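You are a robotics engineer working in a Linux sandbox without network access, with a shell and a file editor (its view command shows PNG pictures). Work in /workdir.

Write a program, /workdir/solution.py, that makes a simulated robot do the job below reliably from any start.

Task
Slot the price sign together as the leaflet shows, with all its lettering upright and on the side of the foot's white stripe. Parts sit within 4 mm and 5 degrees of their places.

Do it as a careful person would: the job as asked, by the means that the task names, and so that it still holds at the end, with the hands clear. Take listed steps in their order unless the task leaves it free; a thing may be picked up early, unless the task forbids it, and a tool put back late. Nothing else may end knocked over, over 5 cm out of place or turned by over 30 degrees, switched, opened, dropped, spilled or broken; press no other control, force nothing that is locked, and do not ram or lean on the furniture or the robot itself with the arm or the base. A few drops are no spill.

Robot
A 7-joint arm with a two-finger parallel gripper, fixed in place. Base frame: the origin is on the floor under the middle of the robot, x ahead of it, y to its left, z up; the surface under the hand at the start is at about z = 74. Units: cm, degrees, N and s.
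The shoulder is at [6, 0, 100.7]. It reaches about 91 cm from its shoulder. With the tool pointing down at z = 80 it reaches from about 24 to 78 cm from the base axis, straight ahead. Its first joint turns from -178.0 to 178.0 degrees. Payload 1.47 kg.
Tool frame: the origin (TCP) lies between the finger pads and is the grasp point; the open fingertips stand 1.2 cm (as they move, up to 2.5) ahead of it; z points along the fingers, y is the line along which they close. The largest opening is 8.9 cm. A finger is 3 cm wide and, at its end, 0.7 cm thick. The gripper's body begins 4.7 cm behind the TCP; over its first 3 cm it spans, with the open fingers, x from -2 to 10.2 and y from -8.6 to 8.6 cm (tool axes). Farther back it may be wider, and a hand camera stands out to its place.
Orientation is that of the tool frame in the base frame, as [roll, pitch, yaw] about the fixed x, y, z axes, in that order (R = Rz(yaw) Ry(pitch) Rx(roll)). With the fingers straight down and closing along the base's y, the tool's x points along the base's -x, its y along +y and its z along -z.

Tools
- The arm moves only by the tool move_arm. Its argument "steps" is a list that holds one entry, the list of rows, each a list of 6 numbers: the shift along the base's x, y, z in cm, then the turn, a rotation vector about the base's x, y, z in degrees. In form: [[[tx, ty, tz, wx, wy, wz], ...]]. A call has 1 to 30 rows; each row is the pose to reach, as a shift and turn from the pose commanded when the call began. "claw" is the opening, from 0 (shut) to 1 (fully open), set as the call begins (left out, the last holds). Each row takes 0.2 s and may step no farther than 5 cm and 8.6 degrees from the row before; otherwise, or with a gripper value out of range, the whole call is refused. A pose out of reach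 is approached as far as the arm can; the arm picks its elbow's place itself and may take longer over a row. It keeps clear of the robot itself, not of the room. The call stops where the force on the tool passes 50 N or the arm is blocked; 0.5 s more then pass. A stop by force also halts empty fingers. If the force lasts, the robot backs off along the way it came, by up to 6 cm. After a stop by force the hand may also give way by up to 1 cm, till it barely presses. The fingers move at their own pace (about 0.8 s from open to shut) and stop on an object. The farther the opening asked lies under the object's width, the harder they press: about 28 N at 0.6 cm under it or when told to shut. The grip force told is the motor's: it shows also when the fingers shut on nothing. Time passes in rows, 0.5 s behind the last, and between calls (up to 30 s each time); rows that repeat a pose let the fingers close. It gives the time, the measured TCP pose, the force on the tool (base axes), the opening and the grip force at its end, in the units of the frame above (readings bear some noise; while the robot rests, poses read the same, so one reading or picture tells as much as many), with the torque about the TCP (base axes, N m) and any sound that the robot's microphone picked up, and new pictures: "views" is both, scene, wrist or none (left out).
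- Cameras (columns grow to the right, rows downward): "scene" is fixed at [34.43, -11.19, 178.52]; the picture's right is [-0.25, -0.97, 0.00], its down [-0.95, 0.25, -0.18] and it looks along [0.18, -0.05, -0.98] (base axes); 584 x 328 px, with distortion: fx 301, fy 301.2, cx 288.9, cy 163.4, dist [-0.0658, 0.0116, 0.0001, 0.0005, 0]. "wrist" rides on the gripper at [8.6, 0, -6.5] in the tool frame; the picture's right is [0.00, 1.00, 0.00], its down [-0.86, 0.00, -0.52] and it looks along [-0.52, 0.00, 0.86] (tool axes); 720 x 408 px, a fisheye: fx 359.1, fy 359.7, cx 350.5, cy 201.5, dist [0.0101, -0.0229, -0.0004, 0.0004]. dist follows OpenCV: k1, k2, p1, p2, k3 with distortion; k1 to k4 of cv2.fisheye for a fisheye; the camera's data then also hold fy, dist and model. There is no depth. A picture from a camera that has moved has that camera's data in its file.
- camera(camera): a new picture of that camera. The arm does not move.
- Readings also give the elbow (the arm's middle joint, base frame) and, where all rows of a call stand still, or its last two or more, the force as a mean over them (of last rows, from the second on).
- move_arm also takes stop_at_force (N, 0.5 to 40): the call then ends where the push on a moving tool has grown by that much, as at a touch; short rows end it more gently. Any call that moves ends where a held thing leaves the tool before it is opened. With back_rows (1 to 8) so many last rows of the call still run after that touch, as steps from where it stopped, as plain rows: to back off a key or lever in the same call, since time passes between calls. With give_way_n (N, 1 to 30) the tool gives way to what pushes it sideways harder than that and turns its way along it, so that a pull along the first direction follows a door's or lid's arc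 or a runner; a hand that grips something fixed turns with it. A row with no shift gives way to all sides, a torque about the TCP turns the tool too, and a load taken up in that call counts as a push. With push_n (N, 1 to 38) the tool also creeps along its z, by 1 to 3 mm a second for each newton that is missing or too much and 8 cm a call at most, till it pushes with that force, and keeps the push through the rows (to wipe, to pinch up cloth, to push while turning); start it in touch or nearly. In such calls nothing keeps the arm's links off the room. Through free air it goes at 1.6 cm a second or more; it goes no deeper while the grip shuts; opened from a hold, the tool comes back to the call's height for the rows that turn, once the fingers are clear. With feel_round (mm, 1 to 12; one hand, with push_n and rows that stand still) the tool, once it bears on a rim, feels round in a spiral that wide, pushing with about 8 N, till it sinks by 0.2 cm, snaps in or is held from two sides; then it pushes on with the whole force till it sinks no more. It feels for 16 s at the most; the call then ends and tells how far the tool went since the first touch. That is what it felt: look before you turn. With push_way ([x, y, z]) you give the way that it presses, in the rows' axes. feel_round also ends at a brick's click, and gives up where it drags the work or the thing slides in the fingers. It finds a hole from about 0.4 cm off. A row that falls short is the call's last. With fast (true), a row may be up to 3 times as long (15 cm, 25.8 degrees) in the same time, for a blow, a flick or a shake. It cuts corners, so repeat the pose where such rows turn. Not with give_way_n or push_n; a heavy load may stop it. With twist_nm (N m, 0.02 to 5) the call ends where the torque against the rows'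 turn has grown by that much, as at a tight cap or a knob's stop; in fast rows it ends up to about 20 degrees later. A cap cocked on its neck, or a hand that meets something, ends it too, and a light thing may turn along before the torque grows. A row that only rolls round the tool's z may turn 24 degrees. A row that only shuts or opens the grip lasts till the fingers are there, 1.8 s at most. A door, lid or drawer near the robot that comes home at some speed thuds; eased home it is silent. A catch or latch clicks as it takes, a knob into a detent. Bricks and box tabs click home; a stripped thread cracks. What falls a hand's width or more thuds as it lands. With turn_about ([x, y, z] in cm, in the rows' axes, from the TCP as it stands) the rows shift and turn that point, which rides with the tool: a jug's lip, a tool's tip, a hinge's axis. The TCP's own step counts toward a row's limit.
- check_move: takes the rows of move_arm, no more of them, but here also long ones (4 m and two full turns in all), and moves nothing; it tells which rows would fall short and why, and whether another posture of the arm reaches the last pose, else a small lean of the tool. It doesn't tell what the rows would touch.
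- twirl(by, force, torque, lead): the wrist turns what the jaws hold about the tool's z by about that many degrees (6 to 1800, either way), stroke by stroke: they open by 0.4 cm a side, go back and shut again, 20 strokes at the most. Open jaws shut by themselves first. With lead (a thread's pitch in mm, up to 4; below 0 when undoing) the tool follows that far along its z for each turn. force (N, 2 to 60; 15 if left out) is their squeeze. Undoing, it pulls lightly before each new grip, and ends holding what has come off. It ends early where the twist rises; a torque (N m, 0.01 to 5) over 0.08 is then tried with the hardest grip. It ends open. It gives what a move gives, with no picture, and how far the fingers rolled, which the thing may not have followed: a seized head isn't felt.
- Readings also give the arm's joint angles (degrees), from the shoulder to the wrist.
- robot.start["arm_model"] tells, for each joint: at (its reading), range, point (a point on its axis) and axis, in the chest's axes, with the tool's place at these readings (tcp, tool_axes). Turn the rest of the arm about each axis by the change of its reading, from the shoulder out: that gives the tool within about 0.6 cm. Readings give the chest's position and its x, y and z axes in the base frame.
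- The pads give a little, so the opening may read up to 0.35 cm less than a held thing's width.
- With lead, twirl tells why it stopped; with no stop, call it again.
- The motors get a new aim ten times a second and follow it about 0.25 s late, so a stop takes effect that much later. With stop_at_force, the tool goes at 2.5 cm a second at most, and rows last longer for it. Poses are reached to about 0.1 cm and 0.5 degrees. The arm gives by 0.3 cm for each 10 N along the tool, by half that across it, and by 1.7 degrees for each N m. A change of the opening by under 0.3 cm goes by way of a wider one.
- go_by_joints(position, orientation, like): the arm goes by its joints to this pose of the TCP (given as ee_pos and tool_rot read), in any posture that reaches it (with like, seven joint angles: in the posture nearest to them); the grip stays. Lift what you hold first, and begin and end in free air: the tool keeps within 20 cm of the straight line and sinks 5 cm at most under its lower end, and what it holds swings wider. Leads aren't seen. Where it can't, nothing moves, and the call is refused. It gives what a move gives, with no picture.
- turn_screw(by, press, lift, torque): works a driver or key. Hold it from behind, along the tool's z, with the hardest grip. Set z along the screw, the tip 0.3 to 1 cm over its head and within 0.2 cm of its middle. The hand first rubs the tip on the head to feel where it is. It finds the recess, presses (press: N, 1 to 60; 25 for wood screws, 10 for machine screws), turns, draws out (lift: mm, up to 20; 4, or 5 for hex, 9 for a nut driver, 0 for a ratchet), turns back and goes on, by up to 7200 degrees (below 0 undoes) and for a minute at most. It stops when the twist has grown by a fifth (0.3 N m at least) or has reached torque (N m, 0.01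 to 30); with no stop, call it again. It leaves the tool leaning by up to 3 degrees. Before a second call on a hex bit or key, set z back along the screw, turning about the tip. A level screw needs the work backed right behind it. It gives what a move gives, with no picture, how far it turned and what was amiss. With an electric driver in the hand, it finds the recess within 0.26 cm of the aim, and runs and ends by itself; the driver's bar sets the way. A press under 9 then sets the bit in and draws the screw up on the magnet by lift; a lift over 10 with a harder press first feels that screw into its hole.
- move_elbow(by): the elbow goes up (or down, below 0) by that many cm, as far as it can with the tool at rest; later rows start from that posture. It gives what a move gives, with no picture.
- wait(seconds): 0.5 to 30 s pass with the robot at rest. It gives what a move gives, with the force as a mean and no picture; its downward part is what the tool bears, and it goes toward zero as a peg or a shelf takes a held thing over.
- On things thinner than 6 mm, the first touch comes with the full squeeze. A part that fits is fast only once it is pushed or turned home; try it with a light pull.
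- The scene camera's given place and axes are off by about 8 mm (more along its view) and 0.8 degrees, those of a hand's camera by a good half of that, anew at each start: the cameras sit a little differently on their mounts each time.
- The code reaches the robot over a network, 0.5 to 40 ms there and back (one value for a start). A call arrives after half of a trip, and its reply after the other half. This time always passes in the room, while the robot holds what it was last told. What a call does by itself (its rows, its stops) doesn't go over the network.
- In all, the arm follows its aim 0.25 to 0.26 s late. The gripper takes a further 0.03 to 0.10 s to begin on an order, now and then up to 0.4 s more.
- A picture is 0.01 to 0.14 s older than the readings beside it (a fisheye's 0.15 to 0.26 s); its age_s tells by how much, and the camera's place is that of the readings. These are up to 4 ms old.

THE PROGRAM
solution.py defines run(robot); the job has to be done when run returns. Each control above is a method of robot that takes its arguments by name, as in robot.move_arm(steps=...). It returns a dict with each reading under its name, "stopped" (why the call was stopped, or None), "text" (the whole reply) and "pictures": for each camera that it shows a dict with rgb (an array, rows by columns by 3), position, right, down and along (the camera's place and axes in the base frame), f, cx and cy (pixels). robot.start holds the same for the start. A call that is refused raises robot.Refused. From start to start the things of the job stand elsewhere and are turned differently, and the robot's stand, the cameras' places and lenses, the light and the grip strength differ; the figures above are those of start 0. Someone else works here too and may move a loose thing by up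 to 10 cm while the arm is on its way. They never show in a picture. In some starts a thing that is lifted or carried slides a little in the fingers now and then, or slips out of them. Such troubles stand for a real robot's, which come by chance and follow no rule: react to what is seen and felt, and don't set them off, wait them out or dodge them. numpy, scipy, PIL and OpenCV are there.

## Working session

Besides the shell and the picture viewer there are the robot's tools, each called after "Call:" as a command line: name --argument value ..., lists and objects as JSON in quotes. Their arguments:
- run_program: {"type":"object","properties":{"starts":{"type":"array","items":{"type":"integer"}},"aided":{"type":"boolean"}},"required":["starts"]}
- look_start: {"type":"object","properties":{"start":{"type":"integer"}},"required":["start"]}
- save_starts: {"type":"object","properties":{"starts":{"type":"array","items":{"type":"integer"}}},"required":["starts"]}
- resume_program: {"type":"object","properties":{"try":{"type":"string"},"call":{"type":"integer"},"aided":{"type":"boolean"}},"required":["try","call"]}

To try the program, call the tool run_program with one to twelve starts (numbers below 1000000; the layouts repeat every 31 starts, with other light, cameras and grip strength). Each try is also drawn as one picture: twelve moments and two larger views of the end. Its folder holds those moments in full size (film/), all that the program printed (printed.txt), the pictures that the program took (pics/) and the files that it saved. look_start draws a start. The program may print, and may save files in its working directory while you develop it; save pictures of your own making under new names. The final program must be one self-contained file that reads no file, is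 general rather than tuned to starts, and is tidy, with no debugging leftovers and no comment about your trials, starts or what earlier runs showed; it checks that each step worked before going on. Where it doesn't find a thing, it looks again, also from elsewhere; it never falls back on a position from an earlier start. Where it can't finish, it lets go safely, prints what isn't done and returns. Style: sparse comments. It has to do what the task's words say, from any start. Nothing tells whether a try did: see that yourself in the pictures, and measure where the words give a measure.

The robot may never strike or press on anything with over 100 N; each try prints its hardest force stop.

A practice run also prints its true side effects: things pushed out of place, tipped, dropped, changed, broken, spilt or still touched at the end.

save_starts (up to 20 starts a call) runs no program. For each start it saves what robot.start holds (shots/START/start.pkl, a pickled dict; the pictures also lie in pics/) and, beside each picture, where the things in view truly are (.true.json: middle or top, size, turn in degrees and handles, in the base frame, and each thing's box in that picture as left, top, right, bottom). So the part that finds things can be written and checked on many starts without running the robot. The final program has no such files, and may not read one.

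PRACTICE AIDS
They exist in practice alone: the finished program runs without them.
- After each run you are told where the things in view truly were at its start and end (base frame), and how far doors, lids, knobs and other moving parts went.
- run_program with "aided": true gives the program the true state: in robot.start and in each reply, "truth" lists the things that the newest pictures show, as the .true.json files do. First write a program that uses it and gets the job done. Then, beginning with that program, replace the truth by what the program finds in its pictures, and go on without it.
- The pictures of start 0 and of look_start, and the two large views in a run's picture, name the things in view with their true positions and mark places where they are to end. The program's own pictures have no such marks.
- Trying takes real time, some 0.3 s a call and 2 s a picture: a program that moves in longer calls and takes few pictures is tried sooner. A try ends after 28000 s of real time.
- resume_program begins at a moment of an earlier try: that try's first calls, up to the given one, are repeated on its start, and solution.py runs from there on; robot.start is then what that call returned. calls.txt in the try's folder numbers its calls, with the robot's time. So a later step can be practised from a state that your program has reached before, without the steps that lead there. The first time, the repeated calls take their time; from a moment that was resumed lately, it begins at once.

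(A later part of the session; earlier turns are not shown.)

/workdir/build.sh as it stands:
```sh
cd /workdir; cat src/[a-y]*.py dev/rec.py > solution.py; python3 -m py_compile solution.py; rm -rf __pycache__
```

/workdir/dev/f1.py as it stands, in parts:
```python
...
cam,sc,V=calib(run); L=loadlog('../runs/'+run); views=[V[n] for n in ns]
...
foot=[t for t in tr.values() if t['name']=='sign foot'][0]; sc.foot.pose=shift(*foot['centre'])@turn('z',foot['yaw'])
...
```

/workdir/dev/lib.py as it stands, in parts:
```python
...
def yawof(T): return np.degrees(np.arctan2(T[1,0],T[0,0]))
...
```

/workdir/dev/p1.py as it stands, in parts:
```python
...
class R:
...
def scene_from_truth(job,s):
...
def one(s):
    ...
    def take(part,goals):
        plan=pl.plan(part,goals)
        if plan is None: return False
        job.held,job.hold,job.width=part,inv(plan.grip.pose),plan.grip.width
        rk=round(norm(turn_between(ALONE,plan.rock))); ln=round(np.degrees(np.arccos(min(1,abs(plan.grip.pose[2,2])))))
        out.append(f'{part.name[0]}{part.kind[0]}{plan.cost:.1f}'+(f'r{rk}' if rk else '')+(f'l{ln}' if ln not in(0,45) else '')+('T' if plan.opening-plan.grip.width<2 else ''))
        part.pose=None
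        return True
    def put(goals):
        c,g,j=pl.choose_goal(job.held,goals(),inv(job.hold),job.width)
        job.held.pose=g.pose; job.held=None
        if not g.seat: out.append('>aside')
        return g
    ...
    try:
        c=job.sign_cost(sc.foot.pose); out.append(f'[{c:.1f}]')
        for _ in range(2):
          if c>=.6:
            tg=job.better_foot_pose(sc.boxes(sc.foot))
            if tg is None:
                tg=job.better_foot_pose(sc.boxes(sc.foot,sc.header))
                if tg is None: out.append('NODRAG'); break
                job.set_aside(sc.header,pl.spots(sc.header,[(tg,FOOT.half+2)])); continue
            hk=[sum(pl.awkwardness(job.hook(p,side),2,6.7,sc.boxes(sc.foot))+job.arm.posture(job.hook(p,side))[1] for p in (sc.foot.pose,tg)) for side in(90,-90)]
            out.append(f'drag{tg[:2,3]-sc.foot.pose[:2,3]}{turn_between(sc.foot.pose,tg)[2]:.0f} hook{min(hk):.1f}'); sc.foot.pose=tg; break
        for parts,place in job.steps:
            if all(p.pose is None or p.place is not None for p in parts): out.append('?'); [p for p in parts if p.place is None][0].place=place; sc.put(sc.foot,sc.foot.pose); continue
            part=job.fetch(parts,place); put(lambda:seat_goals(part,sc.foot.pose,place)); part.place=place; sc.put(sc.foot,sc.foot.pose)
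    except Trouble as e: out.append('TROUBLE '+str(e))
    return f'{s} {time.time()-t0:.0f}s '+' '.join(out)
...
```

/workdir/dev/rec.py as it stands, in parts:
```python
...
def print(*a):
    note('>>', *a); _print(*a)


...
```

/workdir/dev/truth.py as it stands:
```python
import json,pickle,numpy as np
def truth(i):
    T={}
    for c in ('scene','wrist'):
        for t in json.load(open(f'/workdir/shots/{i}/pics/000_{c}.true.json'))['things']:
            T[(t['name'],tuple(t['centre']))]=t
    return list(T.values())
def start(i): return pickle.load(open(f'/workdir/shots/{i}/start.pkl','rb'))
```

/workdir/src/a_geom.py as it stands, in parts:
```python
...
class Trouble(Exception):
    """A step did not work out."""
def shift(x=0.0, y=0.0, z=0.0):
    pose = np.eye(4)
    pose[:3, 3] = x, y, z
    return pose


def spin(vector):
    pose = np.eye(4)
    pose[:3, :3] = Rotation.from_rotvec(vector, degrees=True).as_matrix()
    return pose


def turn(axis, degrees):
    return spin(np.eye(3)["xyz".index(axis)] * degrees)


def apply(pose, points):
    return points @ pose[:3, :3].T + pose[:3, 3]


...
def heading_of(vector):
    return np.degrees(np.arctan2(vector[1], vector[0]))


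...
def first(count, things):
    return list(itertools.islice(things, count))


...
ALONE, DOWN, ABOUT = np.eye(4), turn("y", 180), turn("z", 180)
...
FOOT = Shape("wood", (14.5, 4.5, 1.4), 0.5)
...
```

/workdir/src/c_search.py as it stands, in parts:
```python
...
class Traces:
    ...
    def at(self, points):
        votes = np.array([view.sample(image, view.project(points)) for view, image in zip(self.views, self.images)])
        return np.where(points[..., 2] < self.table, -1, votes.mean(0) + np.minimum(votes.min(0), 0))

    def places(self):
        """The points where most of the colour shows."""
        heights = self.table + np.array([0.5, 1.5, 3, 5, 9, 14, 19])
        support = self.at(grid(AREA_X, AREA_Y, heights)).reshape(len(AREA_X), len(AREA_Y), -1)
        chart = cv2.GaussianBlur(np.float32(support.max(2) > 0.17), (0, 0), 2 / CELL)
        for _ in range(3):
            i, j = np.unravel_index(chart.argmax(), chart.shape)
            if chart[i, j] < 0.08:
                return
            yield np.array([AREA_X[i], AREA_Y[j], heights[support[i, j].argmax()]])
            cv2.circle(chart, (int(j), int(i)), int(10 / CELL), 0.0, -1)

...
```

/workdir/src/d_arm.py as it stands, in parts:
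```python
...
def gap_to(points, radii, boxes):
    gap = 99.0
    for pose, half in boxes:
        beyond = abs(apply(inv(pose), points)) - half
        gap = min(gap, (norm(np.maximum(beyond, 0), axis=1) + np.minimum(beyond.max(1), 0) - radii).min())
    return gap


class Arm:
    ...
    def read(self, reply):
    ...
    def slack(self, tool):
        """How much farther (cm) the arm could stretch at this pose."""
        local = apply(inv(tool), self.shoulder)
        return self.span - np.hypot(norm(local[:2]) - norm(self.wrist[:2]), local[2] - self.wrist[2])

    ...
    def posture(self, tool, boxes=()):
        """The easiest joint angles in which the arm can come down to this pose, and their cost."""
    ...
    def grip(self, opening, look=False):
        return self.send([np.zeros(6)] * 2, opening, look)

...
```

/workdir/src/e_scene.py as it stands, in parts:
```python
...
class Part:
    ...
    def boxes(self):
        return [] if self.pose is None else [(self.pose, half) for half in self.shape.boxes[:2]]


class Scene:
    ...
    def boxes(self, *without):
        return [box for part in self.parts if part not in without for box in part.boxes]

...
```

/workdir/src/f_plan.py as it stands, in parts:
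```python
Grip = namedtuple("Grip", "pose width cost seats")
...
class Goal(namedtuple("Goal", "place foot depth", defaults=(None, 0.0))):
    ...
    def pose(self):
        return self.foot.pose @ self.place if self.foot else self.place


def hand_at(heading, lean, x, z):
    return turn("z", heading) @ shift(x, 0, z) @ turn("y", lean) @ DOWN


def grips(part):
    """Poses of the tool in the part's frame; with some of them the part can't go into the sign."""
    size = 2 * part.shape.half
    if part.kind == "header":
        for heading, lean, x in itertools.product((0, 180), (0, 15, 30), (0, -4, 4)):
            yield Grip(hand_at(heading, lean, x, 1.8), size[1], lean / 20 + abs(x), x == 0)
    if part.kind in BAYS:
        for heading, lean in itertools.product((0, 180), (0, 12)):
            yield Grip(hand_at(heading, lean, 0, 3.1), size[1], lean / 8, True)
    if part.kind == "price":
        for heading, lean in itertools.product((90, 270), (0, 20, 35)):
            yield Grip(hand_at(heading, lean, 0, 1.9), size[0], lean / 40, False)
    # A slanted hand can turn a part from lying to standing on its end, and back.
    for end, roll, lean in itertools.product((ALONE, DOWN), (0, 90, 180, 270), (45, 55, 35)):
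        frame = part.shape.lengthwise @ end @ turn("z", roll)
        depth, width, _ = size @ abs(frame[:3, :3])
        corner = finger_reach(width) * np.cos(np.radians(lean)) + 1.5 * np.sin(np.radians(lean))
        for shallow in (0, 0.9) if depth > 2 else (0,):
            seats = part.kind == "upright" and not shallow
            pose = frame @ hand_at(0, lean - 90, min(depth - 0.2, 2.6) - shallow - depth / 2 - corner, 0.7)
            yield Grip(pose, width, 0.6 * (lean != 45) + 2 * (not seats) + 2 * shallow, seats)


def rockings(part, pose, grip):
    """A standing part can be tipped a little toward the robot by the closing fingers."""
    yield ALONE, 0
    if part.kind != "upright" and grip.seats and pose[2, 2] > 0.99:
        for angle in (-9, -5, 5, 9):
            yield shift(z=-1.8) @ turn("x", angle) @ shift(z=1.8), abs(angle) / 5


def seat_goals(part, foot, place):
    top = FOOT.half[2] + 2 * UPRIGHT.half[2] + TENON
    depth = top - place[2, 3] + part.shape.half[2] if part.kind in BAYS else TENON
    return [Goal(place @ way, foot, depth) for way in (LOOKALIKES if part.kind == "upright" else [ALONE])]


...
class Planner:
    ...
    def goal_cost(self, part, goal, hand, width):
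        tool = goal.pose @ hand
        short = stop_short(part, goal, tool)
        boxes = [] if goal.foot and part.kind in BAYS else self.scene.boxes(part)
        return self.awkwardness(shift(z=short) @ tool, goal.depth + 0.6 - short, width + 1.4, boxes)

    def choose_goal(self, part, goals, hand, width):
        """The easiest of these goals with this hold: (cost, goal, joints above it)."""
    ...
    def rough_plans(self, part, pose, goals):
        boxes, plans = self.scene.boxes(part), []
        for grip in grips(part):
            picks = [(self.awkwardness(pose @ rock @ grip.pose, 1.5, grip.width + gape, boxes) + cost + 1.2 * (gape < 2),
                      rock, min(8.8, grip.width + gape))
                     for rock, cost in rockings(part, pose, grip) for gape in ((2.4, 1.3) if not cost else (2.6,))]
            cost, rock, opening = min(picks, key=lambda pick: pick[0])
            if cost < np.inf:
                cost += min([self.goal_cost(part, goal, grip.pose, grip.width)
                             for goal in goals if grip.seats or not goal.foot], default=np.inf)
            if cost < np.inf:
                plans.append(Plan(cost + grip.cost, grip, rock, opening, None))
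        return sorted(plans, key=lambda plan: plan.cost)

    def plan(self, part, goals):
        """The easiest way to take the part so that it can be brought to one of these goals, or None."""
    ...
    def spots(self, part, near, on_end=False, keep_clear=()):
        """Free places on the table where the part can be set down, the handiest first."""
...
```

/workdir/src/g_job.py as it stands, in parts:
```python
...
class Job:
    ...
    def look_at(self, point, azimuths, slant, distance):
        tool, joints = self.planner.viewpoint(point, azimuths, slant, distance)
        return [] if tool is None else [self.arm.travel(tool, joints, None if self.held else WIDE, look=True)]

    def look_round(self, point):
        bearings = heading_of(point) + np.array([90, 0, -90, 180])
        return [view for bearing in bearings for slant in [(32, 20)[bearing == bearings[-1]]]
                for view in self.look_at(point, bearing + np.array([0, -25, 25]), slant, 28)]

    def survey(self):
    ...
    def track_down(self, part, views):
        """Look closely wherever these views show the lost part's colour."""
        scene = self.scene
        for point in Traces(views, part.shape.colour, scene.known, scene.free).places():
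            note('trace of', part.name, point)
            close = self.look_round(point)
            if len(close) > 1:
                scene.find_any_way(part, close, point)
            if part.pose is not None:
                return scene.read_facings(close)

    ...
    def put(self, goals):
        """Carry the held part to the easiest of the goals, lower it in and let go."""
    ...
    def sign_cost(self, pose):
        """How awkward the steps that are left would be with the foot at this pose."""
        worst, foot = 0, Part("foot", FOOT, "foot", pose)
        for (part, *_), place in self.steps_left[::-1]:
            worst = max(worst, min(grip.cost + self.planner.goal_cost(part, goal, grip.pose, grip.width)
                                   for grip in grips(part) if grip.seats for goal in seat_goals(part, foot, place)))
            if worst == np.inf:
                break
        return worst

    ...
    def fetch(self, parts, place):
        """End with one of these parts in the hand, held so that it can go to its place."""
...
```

```bash
cd /workdir && python3 - <<'EOF'
def sub(path, old, new, count=1):
    s=open(path).read()
    assert old in s, (path, old)
    open(path,'w').write(s.replace(old,new,count))
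sub('src/c_search.py','''    def places(self):
        """The points where most of the colour shows."""
''','''    def places(self, part):
        """Where to look for the part: where it was, unless it has clearly gone, and where most of its colour shows."""
        if part.last_pose is not None and self.at(apply(part.last_pose, part.shape.edges[:, 0] * 0.9)).mean() > -0.05:
            yield part.last_pose[:3, 3]
''')
sub('src/g_job.py','scene.free).places()','scene.free).places(part)')
sub('dev/f1.py','places()','places(part)')
sub('src/g_job.py','''        bearings = heading_of(point) + np.array([90, 0, -90, 180])
        return [view for bearing in bearings for slant in [(32, 20)[bearing == bearings[-1]]]
                for view in self.look_at(point, bearing + np.array([0, -25, 25]), slant, 28)]
''','''        return [view for side, slant in ((90, 32), (0, 32), (-90, 32), (180, 20))
                for view in self.look_at(point, heading_of(point) + side + np.array([0, -25, 25]), slant, 28)]
''')
s=open('dev/p1.py').read()
s=s.replace("pl.choose_goal(job.held,goals(),","pl.choose_goal(job.held,goals,").replace("if not g.seat:","if not g.foot:")
s=s.replace("pl.spots(sc.header,[(tg,FOOT.half+2)])","first(40,pl.spots(sc.header,sc.header.pose,keep_clear=[(tg,FOOT.half+2)]))")
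s=s.replace("part=job.fetch(parts,place); put(lambda:seat_goals(part,sc.foot.pose,place));","goals=job.fetch(parts,place); part=job.held; put(goals);")
s=s.replace("        job.held.pose=g.pose;","        if g is None: raise Trouble('nogoal')\n        job.held.pose=g.pose;")
open('dev/p1.py','w').write(s)
EOF
sh build.sh; cd dev; export OMP_NUM_THREADS=1; time python3 p1.py
```

```text
0 15s [0.0] uu1.1 uu0.9 uu1.3 bn0.2 bp0.2 rn0.6 rp0.2 yn0.3 yp0.2 hh0.4
1 11s [0.0] uu0.7 uu0.8 TROUBLE the upright is out of reach
2 18s [1.9] drag[-3.36  0.99]0 hook0.5 uu1.0 uu2.8 uu5.2l55T bn0.4 bp0.4 rn0.5 rp2.0r5 yn0.5 yp0.4 hh0.2
3 14s [0.0] uu1.2 uu0.9 uu1.2 bn0.2 bp0.2 rn2.3 rp0.2 yn0.4 yp0.2 hh0.2
4 13s [0.0] uu1.1 uu1.1 uu1.1 bn0.3 bp0.3 rn0.4 rp0.3 yn0.3 yp0.3 hh0.4
5 15s [0.0] uu1.5 uu2.2 uu0.8 bn0.2 bp0.2 rn0.3 rp1.2r5 yn0.2 yp0.2 hh0.7
6 15s [0.0] uu1.0 uu1.0 uu1.0 bn0.2 bp0.2 rn0.3 rp0.3 yn0.3 yp0.2 hh0.3
7 13s [0.0] uu0.8 uu1.4 uu0.9 bn0.4 bp0.5 rn0.5 rp2.3r9 yn0.4 yp0.5 hh0.6
8 30s [0.0] uu1.8 uu1.0 uu1.2 bn0.2 bp1.3r5 rn0.3 rp3.0l20T >aside rp0.7 yn0.2 yp0.2 hh0.2
9 14s [0.0] uu1.3 uu1.3 uu1.2 bn0.3 bp0.6 rn0.5 rp0.3 yn0.4 yp0.3 hh0.6
10 13s [0.0] uu1.2 uu1.0 uu0.9 bn0.4 bp0.4 rn0.6 rp1.4r5 yn0.4 yp0.4 hh0.5
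11 26s [0.0] uu0.5 uu0.4 uu0.7 bn0.4 bp1.7 rn0.5 rp1.2l20 >aside rp0.2 yn0.4 yp0.6 hh0.5
12 13s [0.0] uu1.4 uu1.7 uu0.9 bn0.3 bp0.3 rn0.4 rp0.4 yn0.4 yp0.3 hh0.9
13 12s [0.0] uu1.3 uu1.3 uu2.6 bn0.4 bp0.5 rn0.5 rp0.5 yn0.4 yp0.5 hh0.5
14 15s [0.0] uu1.3 uu0.7 uu0.6 bn0.6 bp1.0 rn0.7 rp5.0r9l12 yn0.6 yp0.4 hh1.0
15 21s [0.7] drag[-3.48  0.38]0 hook0.5 uu1.1 uu1.3 uu1.0 bn0.4 bp0.9 rn0.4 rp3.6r9 yn0.4 yp0.4 hh0.3
16 16s [0.8] drag[-3.34  1.03]0 hook0.5 uu1.6l55 uu1.1 uu1.2 bn0.4 bp0.5 rn0.9 rp0.4 yn0.5 yp0.4 hh0.4
17 14s [0.0] uu1.2 uu1.4 uu1.6 bn0.2 bp0.2 rn1.5 rp2.6r9 yn0.4 yp0.2 hh0.5
18 31s [1.5] drag[-4.72  1.65]0 hook1.2 uu0.7 uu0.8 uu2.2 bn0.3 bp0.2 rn0.5 rp0.2 yn0.3 yp0.2 hh0.8
19 15s [1.4] drag[-3.48  0.41]0 hook0.6 uu1.1 uu0.9 uu1.1 bn0.4 bp0.5 rn0.4 rp2.6r9 yn0.4 yp0.5 hh0.4
20 19s [1.5] drag[-3.35  1.01]-12 hook0.9 uu1.0 uu1.0 uu1.2 bn0.3 bp0.4 rn0.4 rp3.0r9 yn0.4 yp0.4 hh0.5
21 18s [inf] drag[-7.74  2.04]0 hook0.8 uu1.2 uu0.9 uu1.0 bn0.3 bp0.2 rn0.4 rp0.2 yn0.3 yp0.6 hh0.3
22 13s [0.0] uu0.6 uu0.6 uu0.6 bn0.5 bp0.4 rn0.7 rp2.9r9 yn0.5 yp0.4 hh4.0r9
23 11s [0.0] uu0.6 uu0.6 uu0.5 bn0.3 bp0.3 rn0.3 rp2.1r9 yn0.3 yp0.2 hh0.7
24 17s [1.2] drag[-3.36  0.98]0 hook1.2 uu0.7 uu1.0 uu1.2 bn0.3 bp0.2 rn0.5 rp2.6r9 yn0.3 yp0.2 hh0.7
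25 12s [0.0] uu0.5 uu0.7 uu0.6 bn0.4 bp0.4 rn0.5 rp1.6r5 yn0.4 yp0.4 hh0.3
26 12s [0.0] uu1.6 uu1.0 uu1.0 bn0.3 bp0.3 rn0.5 rp0.3 yn0.3 yp0.3 hh0.3
27 33s [0.0] uu0.6 uu2.0l35 uu0.5 bn0.6 bp1.5r5 rn0.7 rp1.1l20 >aside rp0.3 yn0.6 yp0.5 hh2.3
28 13s [0.0] uu1.3 uu1.5 uu1.2 bn0.4 bp0.4 rn0.5 rp2.1r5 yn0.4 yp0.4 hh0.4
29 10s [0.0] uu0.9 uu0.6 uu0.8 bn0.5 bp0.7 rn0.6 rp0.7 yn0.5 yp0.7 hh0.6
30 14s [0.0] uu0.4 uu0.8 uu1.0 bn0.4 bp0.4 rn0.5 rp2.3r9 yn0.4 yp0.4 hh0.6
real	4m21.686s
user	8m19.617s
sys	0m0.470s
```

```bash
cd /workdir/dev; export OMP_NUM_THREADS=1; cat > p2.py <<'EOF'
from p1 import *
s=int(sys.argv[1]); r=R(); r.start=start(s); job=Job(r); scene_from_truth(job,s); sc=job.scene; pl=job.planner; arm=job.arm
print('foot',sc.foot.pose[:3,3],yawof(sc.foot.pose)); 
for u in sc.uprights: print('up',u.pose[:3,3],yawof(u.pose))
ups=list(sc.uprights); poses=[u.pose for u in ups]
for k,(parts,place) in enumerate(job.steps[:3]):
    print('step',k)
    part=ups[k]; goals=seat_goals(part,sc.foot,place)
    for g in grips(part):
        if g.seats and g.width>2.3:
            for goal in goals:
                c=pl.goal_cost(part,goal,g.pose,g.width)
                tool=goal.pose@g.pose
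                if tool[2,2]<-.5 and g.pose[2,2]<0 and (g.pose[1,2]>0): print('  ',tool[:3,3],tool[:3,2],'%.1f'%c,'slack %.1f'%arm.slack(tool),arm.posture(shift(z=2.5)@tool,sc.boxes(part)))
    for u in ups[k:]: print('   pick',[(round(p.cost,1)) for p in pl.rough_plans(u,u.pose,goals)], getattr(pl.plan(u,goals),'cost',None))
    part.place=place; sc.put(sc.foot,sc.foot.pose)
EOF
python3 p2.py 1; python3 p2.py 2
```

```text
foot [ 61.7 -22.1  75.4] -77.0
up [ 57.8 -59.9  75.1] -77.0
up [ 56.2 -48.9  75.1] -87.0
up [ 66.4 -43.3  75.1] -95.0
step 0
   [ 60.75 -26.42  84.5 ] [ 0.69  0.16 -0.71] 0.0 slack 23.2 (array([-30.5 ,  21.02,  -0.82, 116.16,  77.81,  30.55,  69.73]), np.float64(0.22065918047110672))
   [ 64.45 -25.57  84.5 ] [-0.69 -0.16 -0.71] inf slack -7.9 (None, inf)
   [ 60.91 -26.39  84.5 ] [ 0.56  0.13 -0.82] 0.0 slack 21.2 (array([-24.48,  21.48,  -5.63, 113.86,  57.44,  29.74,  90.29]), np.float64(0.20495251899078396))
   [ 64.29 -25.61  84.5 ] [-0.56 -0.13 -0.82] inf slack -4.4 (None, inf)
   [ 60.68 -26.44  84.5 ] [ 0.8   0.18 -0.57] 0.0 slack 24.5 (array([-35.99,  21.57,   2.07, 117.98,  94.59,  36.41,  52.03]), np.float64(0.2923504161146006))
   [ 64.52 -25.55  84.5 ] [-0.8  -0.18 -0.57] inf slack -10.9 (None, inf)
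   pick [] None
   pick [0.0, 0.6, 0.6] 0.7179923954186594
   pick [np.float64(0.8), np.float64(0.9), np.float64(2.0)] 1.5562403697215883
step 1
   [ 62.44 -33.73  84.5 ] [ 0.69  0.16 -0.71] 0.0 slack 17.3 (array([-36.03,  29.79,  -1.99, 103.11,  69.76,  36.61,  74.46]), np.float64(0.1868691304783161))
   [ 66.13 -32.88  84.5 ] [-0.69 -0.16 -0.71] inf slack -11.6 (None, inf)
   [ 62.6 -33.7  84.5] [ 0.56  0.13 -0.82] 0.0 slack 15.5 (array([-30.21,  30.52,  -7.01,  99.91,  53.26,  37.19,  91.29]), np.float64(0.17904679946341673))
   [ 65.98 -32.91  84.5 ] [-0.56 -0.13 -0.82] inf slack -8.3 (None, inf)
   [ 62.37 -33.75  84.5 ] [ 0.8   0.18 -0.57] 0.0 slack 18.5 (array([-41.46,  30.33,   1.66, 105.11,  84.86,  40.42,  58.74]), np.float64(0.23022026186666267))
   [ 66.21 -32.86  84.5 ] [-0.8  -0.18 -0.57] inf slack -14.5 (None, inf)
   pick [0.0, 0.6, 0.6] 0.6842023454258686
   pick [np.float64(0.8), np.float64(0.9), np.float64(2.0)] 1.4941102154736499
step 2
   [ 57.27 -11.32  84.5 ] [ 0.69  0.16 -0.71] 0.0 slack 33.5 (array([-14.15,   7.31,   1.06, 134.15, 100.24,  18.31,  60.05]), np.float64(0.49945929791868793))
   [ 60.96 -10.47  84.5 ] [-0.69 -0.16 -0.71] inf slack -2.0 (None, inf)
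   [ 57.42 -11.29  84.5 ] [ 0.56  0.13 -0.82] 0.0 slack 31.2 (array([ -9.28,   7.48,  -2.14, 134.17,  67.89,  15.07,  92.61]), np.float64(0.4514023967774686))
   [ 60.8 -10.5  84.5] [-0.56 -0.13 -0.82] 0.4 slack 1.8 (array([ -6.32,  57.35,   1.4 ,  46.63, -12.19, 109.31, -18.78]), np.float64(0.2441378000908913))
   [ 57.19 -11.34  84.5 ] [ 0.8   0.18 -0.57] 0.2 slack 34.8 (array([-19.33,   7.21,   2.07, 136.65, 119.52,  28.11,  38.58]), np.float64(0.6092850251493315))
   [ 61.03 -10.45  84.5 ] [-0.8  -0.18 -0.57] inf slack -5.4 (None, inf)
   pick [0.0, np.float64(0.8), np.float64(2.0)] 1.0689128301466901
foot [ 70.8 -19.1  75.4] 89.00000000000001
up [ 58.  -56.2  75.1] -83.0
up [ 56.3 -46.5  75.1] -95.0
up [ 62.1 -41.4  75.1] -89.99999999999999
step 0
   [ 72.76 -15.13  84.5 ] [-0.71  0.01 -0.71] inf slack -15.5 (None, inf)
   [ 68.98 -15.07  84.5 ] [ 0.71 -0.01 -0.71] 0.0 slack 22.4 (array([ 24.74,  32.38, -40.24, 110.76, 102.43,  21.47,  84.79]), np.float64(0.6013833221922106))
   [ 72.6  -15.13  84.5 ] [-0.57  0.01 -0.82] inf slack -11.5 (None, inf)
   [ 69.14 -15.07  84.5 ] [ 0.57 -0.01 -0.82] 0.0 slack 20.0 (array([ 29.87,  36.32, -48.32, 108.36,  78.31,  28.19, 110.37]), np.float64(0.5545552519960476))
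   [ 72.84 -15.13  84.5 ] [-0.82  0.01 -0.57] inf slack -19.2 (None, inf)
   [ 68.9  -15.07  84.5 ] [ 0.82 -0.01 -0.57] 0.0 slack 23.8 (array([-64.36,  48.24,  61.99, 123.01,  29.97, -30.05, 112.98]), np.float64(0.6115144096923183))
   pick [0.0, 0.6, 0.6] 1.0268992025328008
   pick [np.float64(1.6), np.float64(1.7), np.float64(2.8)] 2.7172042561886984
   pick [np.float64(4.0)] 4.99327713871154
step 1
   [72.89 -7.63 84.5 ] [-0.71  0.01 -0.71] inf slack -14.7 (None, inf)
   [69.11 -7.57 84.5 ] [ 0.71 -0.01 -0.71] 0.0 slack 23.9 (array([-41.94,  35.77,  50.49, 114.01,  70.65, -22.34,  93.4 ]), np.float64(0.523382083163868))
   [72.74 -7.63 84.5 ] [-0.57  0.01 -0.82] inf slack -10.6 (None, inf)
   [69.27 -7.57 84.5 ] [ 0.57 -0.01 -0.82] 0.0 slack 21.5 (array([ 40.22,  35.22, -49.37, 111.66,  77.14,  22.91, 117.72]), np.float64(0.6723617648224437))
   [72.97 -7.64 84.5 ] [-0.82  0.01 -0.57] inf slack -18.4 (None, inf)
   [69.03 -7.57 84.5 ] [ 0.82 -0.01 -0.57] 0.0 slack 25.1 (array([-51.82,  43.41,  56.41, 125.92,  29.62, -36.  , 124.12]), np.float64(0.6904577712266847))
   pick [np.float64(1.6), np.float64(1.7), np.float64(2.8)] 2.7469904703705748
   pick [np.float64(4.0)] 5.072220500245907
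step 2
   [ 72.49 -30.63  84.5 ] [-0.71  0.01 -0.71] inf slack -19.1 (None, inf)
   [ 68.71 -30.57  84.5 ] [ 0.71 -0.01 -0.71] 0.0 slack 16.4 (array([-13.65,  34.56, -16.23,  98.8 ,  82.81,  25.  ,  85.52]), np.float64(0.3252051894575235))
   [ 72.33 -30.63  84.5 ] [-0.57  0.01 -0.82] inf slack -15.3 (None, inf)
   [ 68.86 -30.57  84.5 ] [ 0.57 -0.01 -0.82] 0.0 slack 14.1 (array([ -6.85,  37.27, -25.55,  94.94,  63.19,  31.19, 107.21]), np.float64(0.3328432297993504))
   [ 72.57 -30.63  84.5 ] [-0.82  0.01 -0.57] inf slack -22.6 (None, inf)
   [ 68.63 -30.56  84.5 ] [ 0.82 -0.01 -0.57] 0.3 slack 17.9 (array([-18.67,  33.68, -11.54, 100.81, 105.95,  27.02,  61.3 ]), np.float64(0.41916211936694825))
   pick [np.float64(4.3)] 5.453674777718049
```

```bash
cd /workdir && python3 - <<'EOF'
def sub(path, old, new, count=1):
    s=open(path).read()
    assert old in s, (path, old)
    open(path,'w').write(s.replace(old,new,count))
sub('src/f_plan.py','''        for shallow in (0, 0.9) if depth > 2 else (0,):
            seats = part.kind == "upright" and not shallow
            pose = frame @ hand_at(0, lean - 90, min(depth - 0.2, 2.6) - shallow - depth / 2 - corner, 0.7)
            yield Grip(pose, width, 0.6 * (lean != 45) + 2 * (not seats) + 2 * shallow, seats)
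''','''        for shallow, aside in ((0, 0), (0, 1.5), (0, 3.3), (0.9, 0)) if depth > 2 else ((0, 0), (0, 1.5)):
            seats = part.kind == "upright" and not shallow
            pose = frame @ hand_at(0, lean - 90, min(depth - 0.2, 2.6) - shallow - depth / 2 - corner, 0.7 + aside)
            yield Grip(pose, width, 0.6 * (lean != 45) + 0.7 * aside + 2 * (not seats) + 2 * shallow, seats)
''')
sub('src/g_job.py','''for grip in grips(part) if grip.seats for goal in seat_goals(part, foot, place)))''','''for grip in grips(part) if grip.seats and grip.cost < 2
                                   for goal in seat_goals(part, foot, place)))''')
s=open('dev/p1.py').read()
s=s.replace("+('T' if","+(f'z{abs(plan.grip.pose[2,3]):.1f}' if part.kind=='upright' and abs(plan.grip.pose[2,3])>1 else '')+('T' if")
open('dev/p1.py','w').write(s)
EOF
sh build.sh; cd dev; export OMP_NUM_THREADS=1; time python3 p1.py 1 2 13 18 5 27
```

```text
1 12s [0.0] uu0.7 uu0.8 uu5.4l35z4.0 bn0.2 bp0.3 rn0.3 rp1.3r5 yn0.2 yp0.3 hh0.2
2 22s [1.9] drag[-3.36  0.99]0 hook0.5 uu1.0 uu2.8 uu5.2l55T bn0.4 bp0.4 rn0.5 rp2.0r5 yn0.5 yp0.4 hh0.2
13 14s [0.0] uu1.3 uu1.3 uu2.6 bn0.4 bp0.5 rn0.5 rp0.5 yn0.4 yp0.5 hh0.5
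18 41s [1.5] drag[-4.72  1.65]0 hook1.2 uu0.7 uu0.8 uu2.2 bn0.3 bp0.2 rn0.5 rp0.2 yn0.3 yp0.2 hh0.8
5 14s [0.0] uu1.5 uu2.2 uu0.8 bn0.2 bp0.2 rn0.3 rp1.2r5 yn0.2 yp0.2 hh0.7
27 33s [0.0] uu0.6 uu2.0l35 uu0.5 bn0.6 bp1.5r5 rn0.7 rp1.1l20 >aside rp0.3 yn0.6 yp0.5 hh2.3
real	1m14.615s
user	2m15.938s
sys	0m0.296s
```

```bash
cd /workdir/dev; export OMP_NUM_THREADS=1; cat > p3.py <<'EOF'
from p1 import *
for s in map(int,sys.argv[1:]):
    r=R(); r.start=start(s); job=Job(r); scene_from_truth(job,s); sc=job.scene; pl=job.planner; arm=job.arm
    u=max((u for u in sc.uprights if u.pose is not None),key=lambda u:norm(u.pose[:2,3]))
    print(s,u.pose[:3,3],yawof(u.pose),'shoulder',arm.shoulder)
    for z in (0.7,2.2,4,6):
        row=[]
        for lean in (-35,-20,0,20,35,45,55):
            best=-99
            for end,roll in itertools.product((ALONE,DOWN),(90,270)):
                corner=2.45*np.cos(np.radians(lean))+1.5*abs(np.sin(np.radians(lean)))
                t=u.pose@end@turn('z',roll)@hand_at(0,lean-90,0.9-corner,z)
                if t[2,2]<-.5: best=max(best,arm.slack(t))
            row.append(best)
        print('  z',z,np.array(row))
EOF
python3 p3.py 1 2 0 3 7 13
```

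```text
1 [ 57.8 -59.9  75.1] -77.0 shoulder [  6.01   0.   100.7 ]
  z 0.7 [-1.67 -3.48 -6.38 -2.95 -1.22 -0.55 -0.3 ]
  z 2.2 [-2.18 -4.08 -5.71 -2.4  -0.77 -0.15  0.05]
  z 4 [-2.83 -4.83 -4.92 -1.78 -0.26  0.29  0.43]
  z 6 [-3.6  -5.7  -4.09 -1.13  0.26  0.73  0.8 ]
2 [ 58.  -56.2  75.1] -83.0 shoulder [  6.    -0.01 100.69]
  z 0.7 [ 2.46  0.04 -3.67  0.75  3.11  4.11  4.64]
  z 2.2 [ 1.75 -0.75 -2.81  1.5   3.77  4.73  5.21]
  z 4 [ 0.87 -1.72 -1.81  2.35  4.52  5.42  5.85]
  z 6 [-0.16 -2.84 -0.73  3.27  5.32  6.15  6.51]
0 [ 60.  -55.2  75.1] -74.0 shoulder [  5.99   0.   100.68]
  z 0.7 [ 0.37 -1.47 -4.42 -0.93  0.82  1.5   1.75]
  z 2.2 [-0.15 -2.08 -3.73 -0.37  1.29  1.91  2.11]
  z 4 [-0.81 -2.84 -2.93  0.26  1.81  2.36  2.49]
  z 6 [-1.59 -3.73 -2.09  0.92  2.33  2.8   2.87]
3 [ 53.3 -54.7  75.1] -96.00000000000001 shoulder [  5.99   0.02 100.7 ]
  z 0.7 [ 8.48  5.34  0.65  6.28  9.36 10.74 11.53]
  z 2.2 [ 7.51  4.31  1.73  7.27 10.29 11.63 12.39]
  z 4 [ 6.32  3.06  3.01  8.43 11.38 12.66 13.38]
  z 6 [ 4.97  1.64  4.4   9.69 12.54 13.77 14.44]
7 [ 69.2 -43.6  75.1] -96.00000000000001 shoulder [  6.    0.  100.7]
  z 0.7 [ 5.89  2.02 -3.68  3.21  7.06  8.77  9.77]
  z 2.2 [ 4.63  0.73 -2.37  4.48  8.29  9.99 10.98]
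  z 4 [ 3.11 -0.82 -0.81  5.99  9.76 11.43 12.4 ]
  z 6 [ 1.41 -2.56  0.91  7.65 11.38 13.02 13.97]
13 [ 52.6 -51.7  75.1] -83.0 shoulder [  6.01   0.   100.7 ]
  z 0.7 [ 9.18  6.88  3.28  7.57  9.78 10.68 11.08]
  z 2.2 [ 8.51  6.12  4.12  8.28 10.4  11.24 11.58]
  z 4 [ 7.66  5.18  5.1   9.09 11.09 11.86 12.14]
  z 6 [ 6.68  4.09  6.14  9.95 11.81 12.5  12.7 ]
```

```bash
cd /workdir && python3 - <<'EOF'
def sub(path, old, new, count=1):
    s=open(path).read()
    assert old in s, (path, old)
    open(path,'w').write(s.replace(old,new,count))
sub('src/f_plan.py','''def rockings(part, pose, grip):
    """A standing part can be tipped a little toward the robot by the closing fingers."""
    yield ALONE, 0
    if part.kind != "upright" and grip.seats and pose[2, 2] > 0.99:
''','''def rockings(part, pose, grip, boxes):
    """For more reach, the closing fingers can swivel a lying upright or tip a standing part a little."""
    yield ALONE, 0
    if part.kind == "upright" and grip.seats and (pose @ grip.pose)[2, 2] < -0.5:
        for angle in (-18, -10, 10, 18):
            rock = shift(z=grip.pose[2, 3]) @ spin(pose[2, :3] * angle) @ shift(z=-grip.pose[2, 3])
            if gap_to(apply(pose @ rock, part.shape.corners), 0, boxes) > 0.5:
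                yield rock, abs(angle) / 10
    elif part.kind != "upright" and grip.seats and pose[2, 2] > 0.99:
''')
sub('src/f_plan.py','rockings(part, pose, grip) for','rockings(part, pose, grip, boxes) for')
EOF
sh build.sh; cd dev; export OMP_NUM_THREADS=1; time python3 p1.py 1 2 13 18 0 27
```

```text
1 13s [0.0] uu0.7 uu0.8 uu1.9r10 bn0.2 bp0.3 rn0.3 rp1.3r5 yn0.2 yp0.3 hh0.2
2 23s [1.9] drag[-3.36  0.99]0 hook0.5 uu1.0 uu2.8 uu4.6r10z2.2 bn0.4 bp0.4 rn0.5 rp2.0r5 yn0.5 yp0.4 hh0.2
13 15s [0.0] uu1.3 uu1.3 uu2.6 bn0.4 bp0.5 rn0.5 rp0.5 yn0.4 yp0.5 hh0.5
18 45s [1.5] drag[-4.72  1.65]0 hook1.2 uu0.7 uu0.8 uu2.0r10 bn0.3 bp0.2 rn0.5 rp0.2 yn0.3 yp0.2 hh0.8
0 17s [0.0] uu1.1 uu0.9 uu1.3 bn0.2 bp0.2 rn0.6 rp0.2 yn0.3 yp0.2 hh0.4
27 35s [0.0] uu0.6 uu2.0l35 uu0.5 bn0.6 bp1.5r5 rn0.7 rp1.1l20 >aside rp0.3 yn0.6 yp0.5 hh2.3
real	1m22.374s
user	2m27.531s
sys	0m0.259s
```

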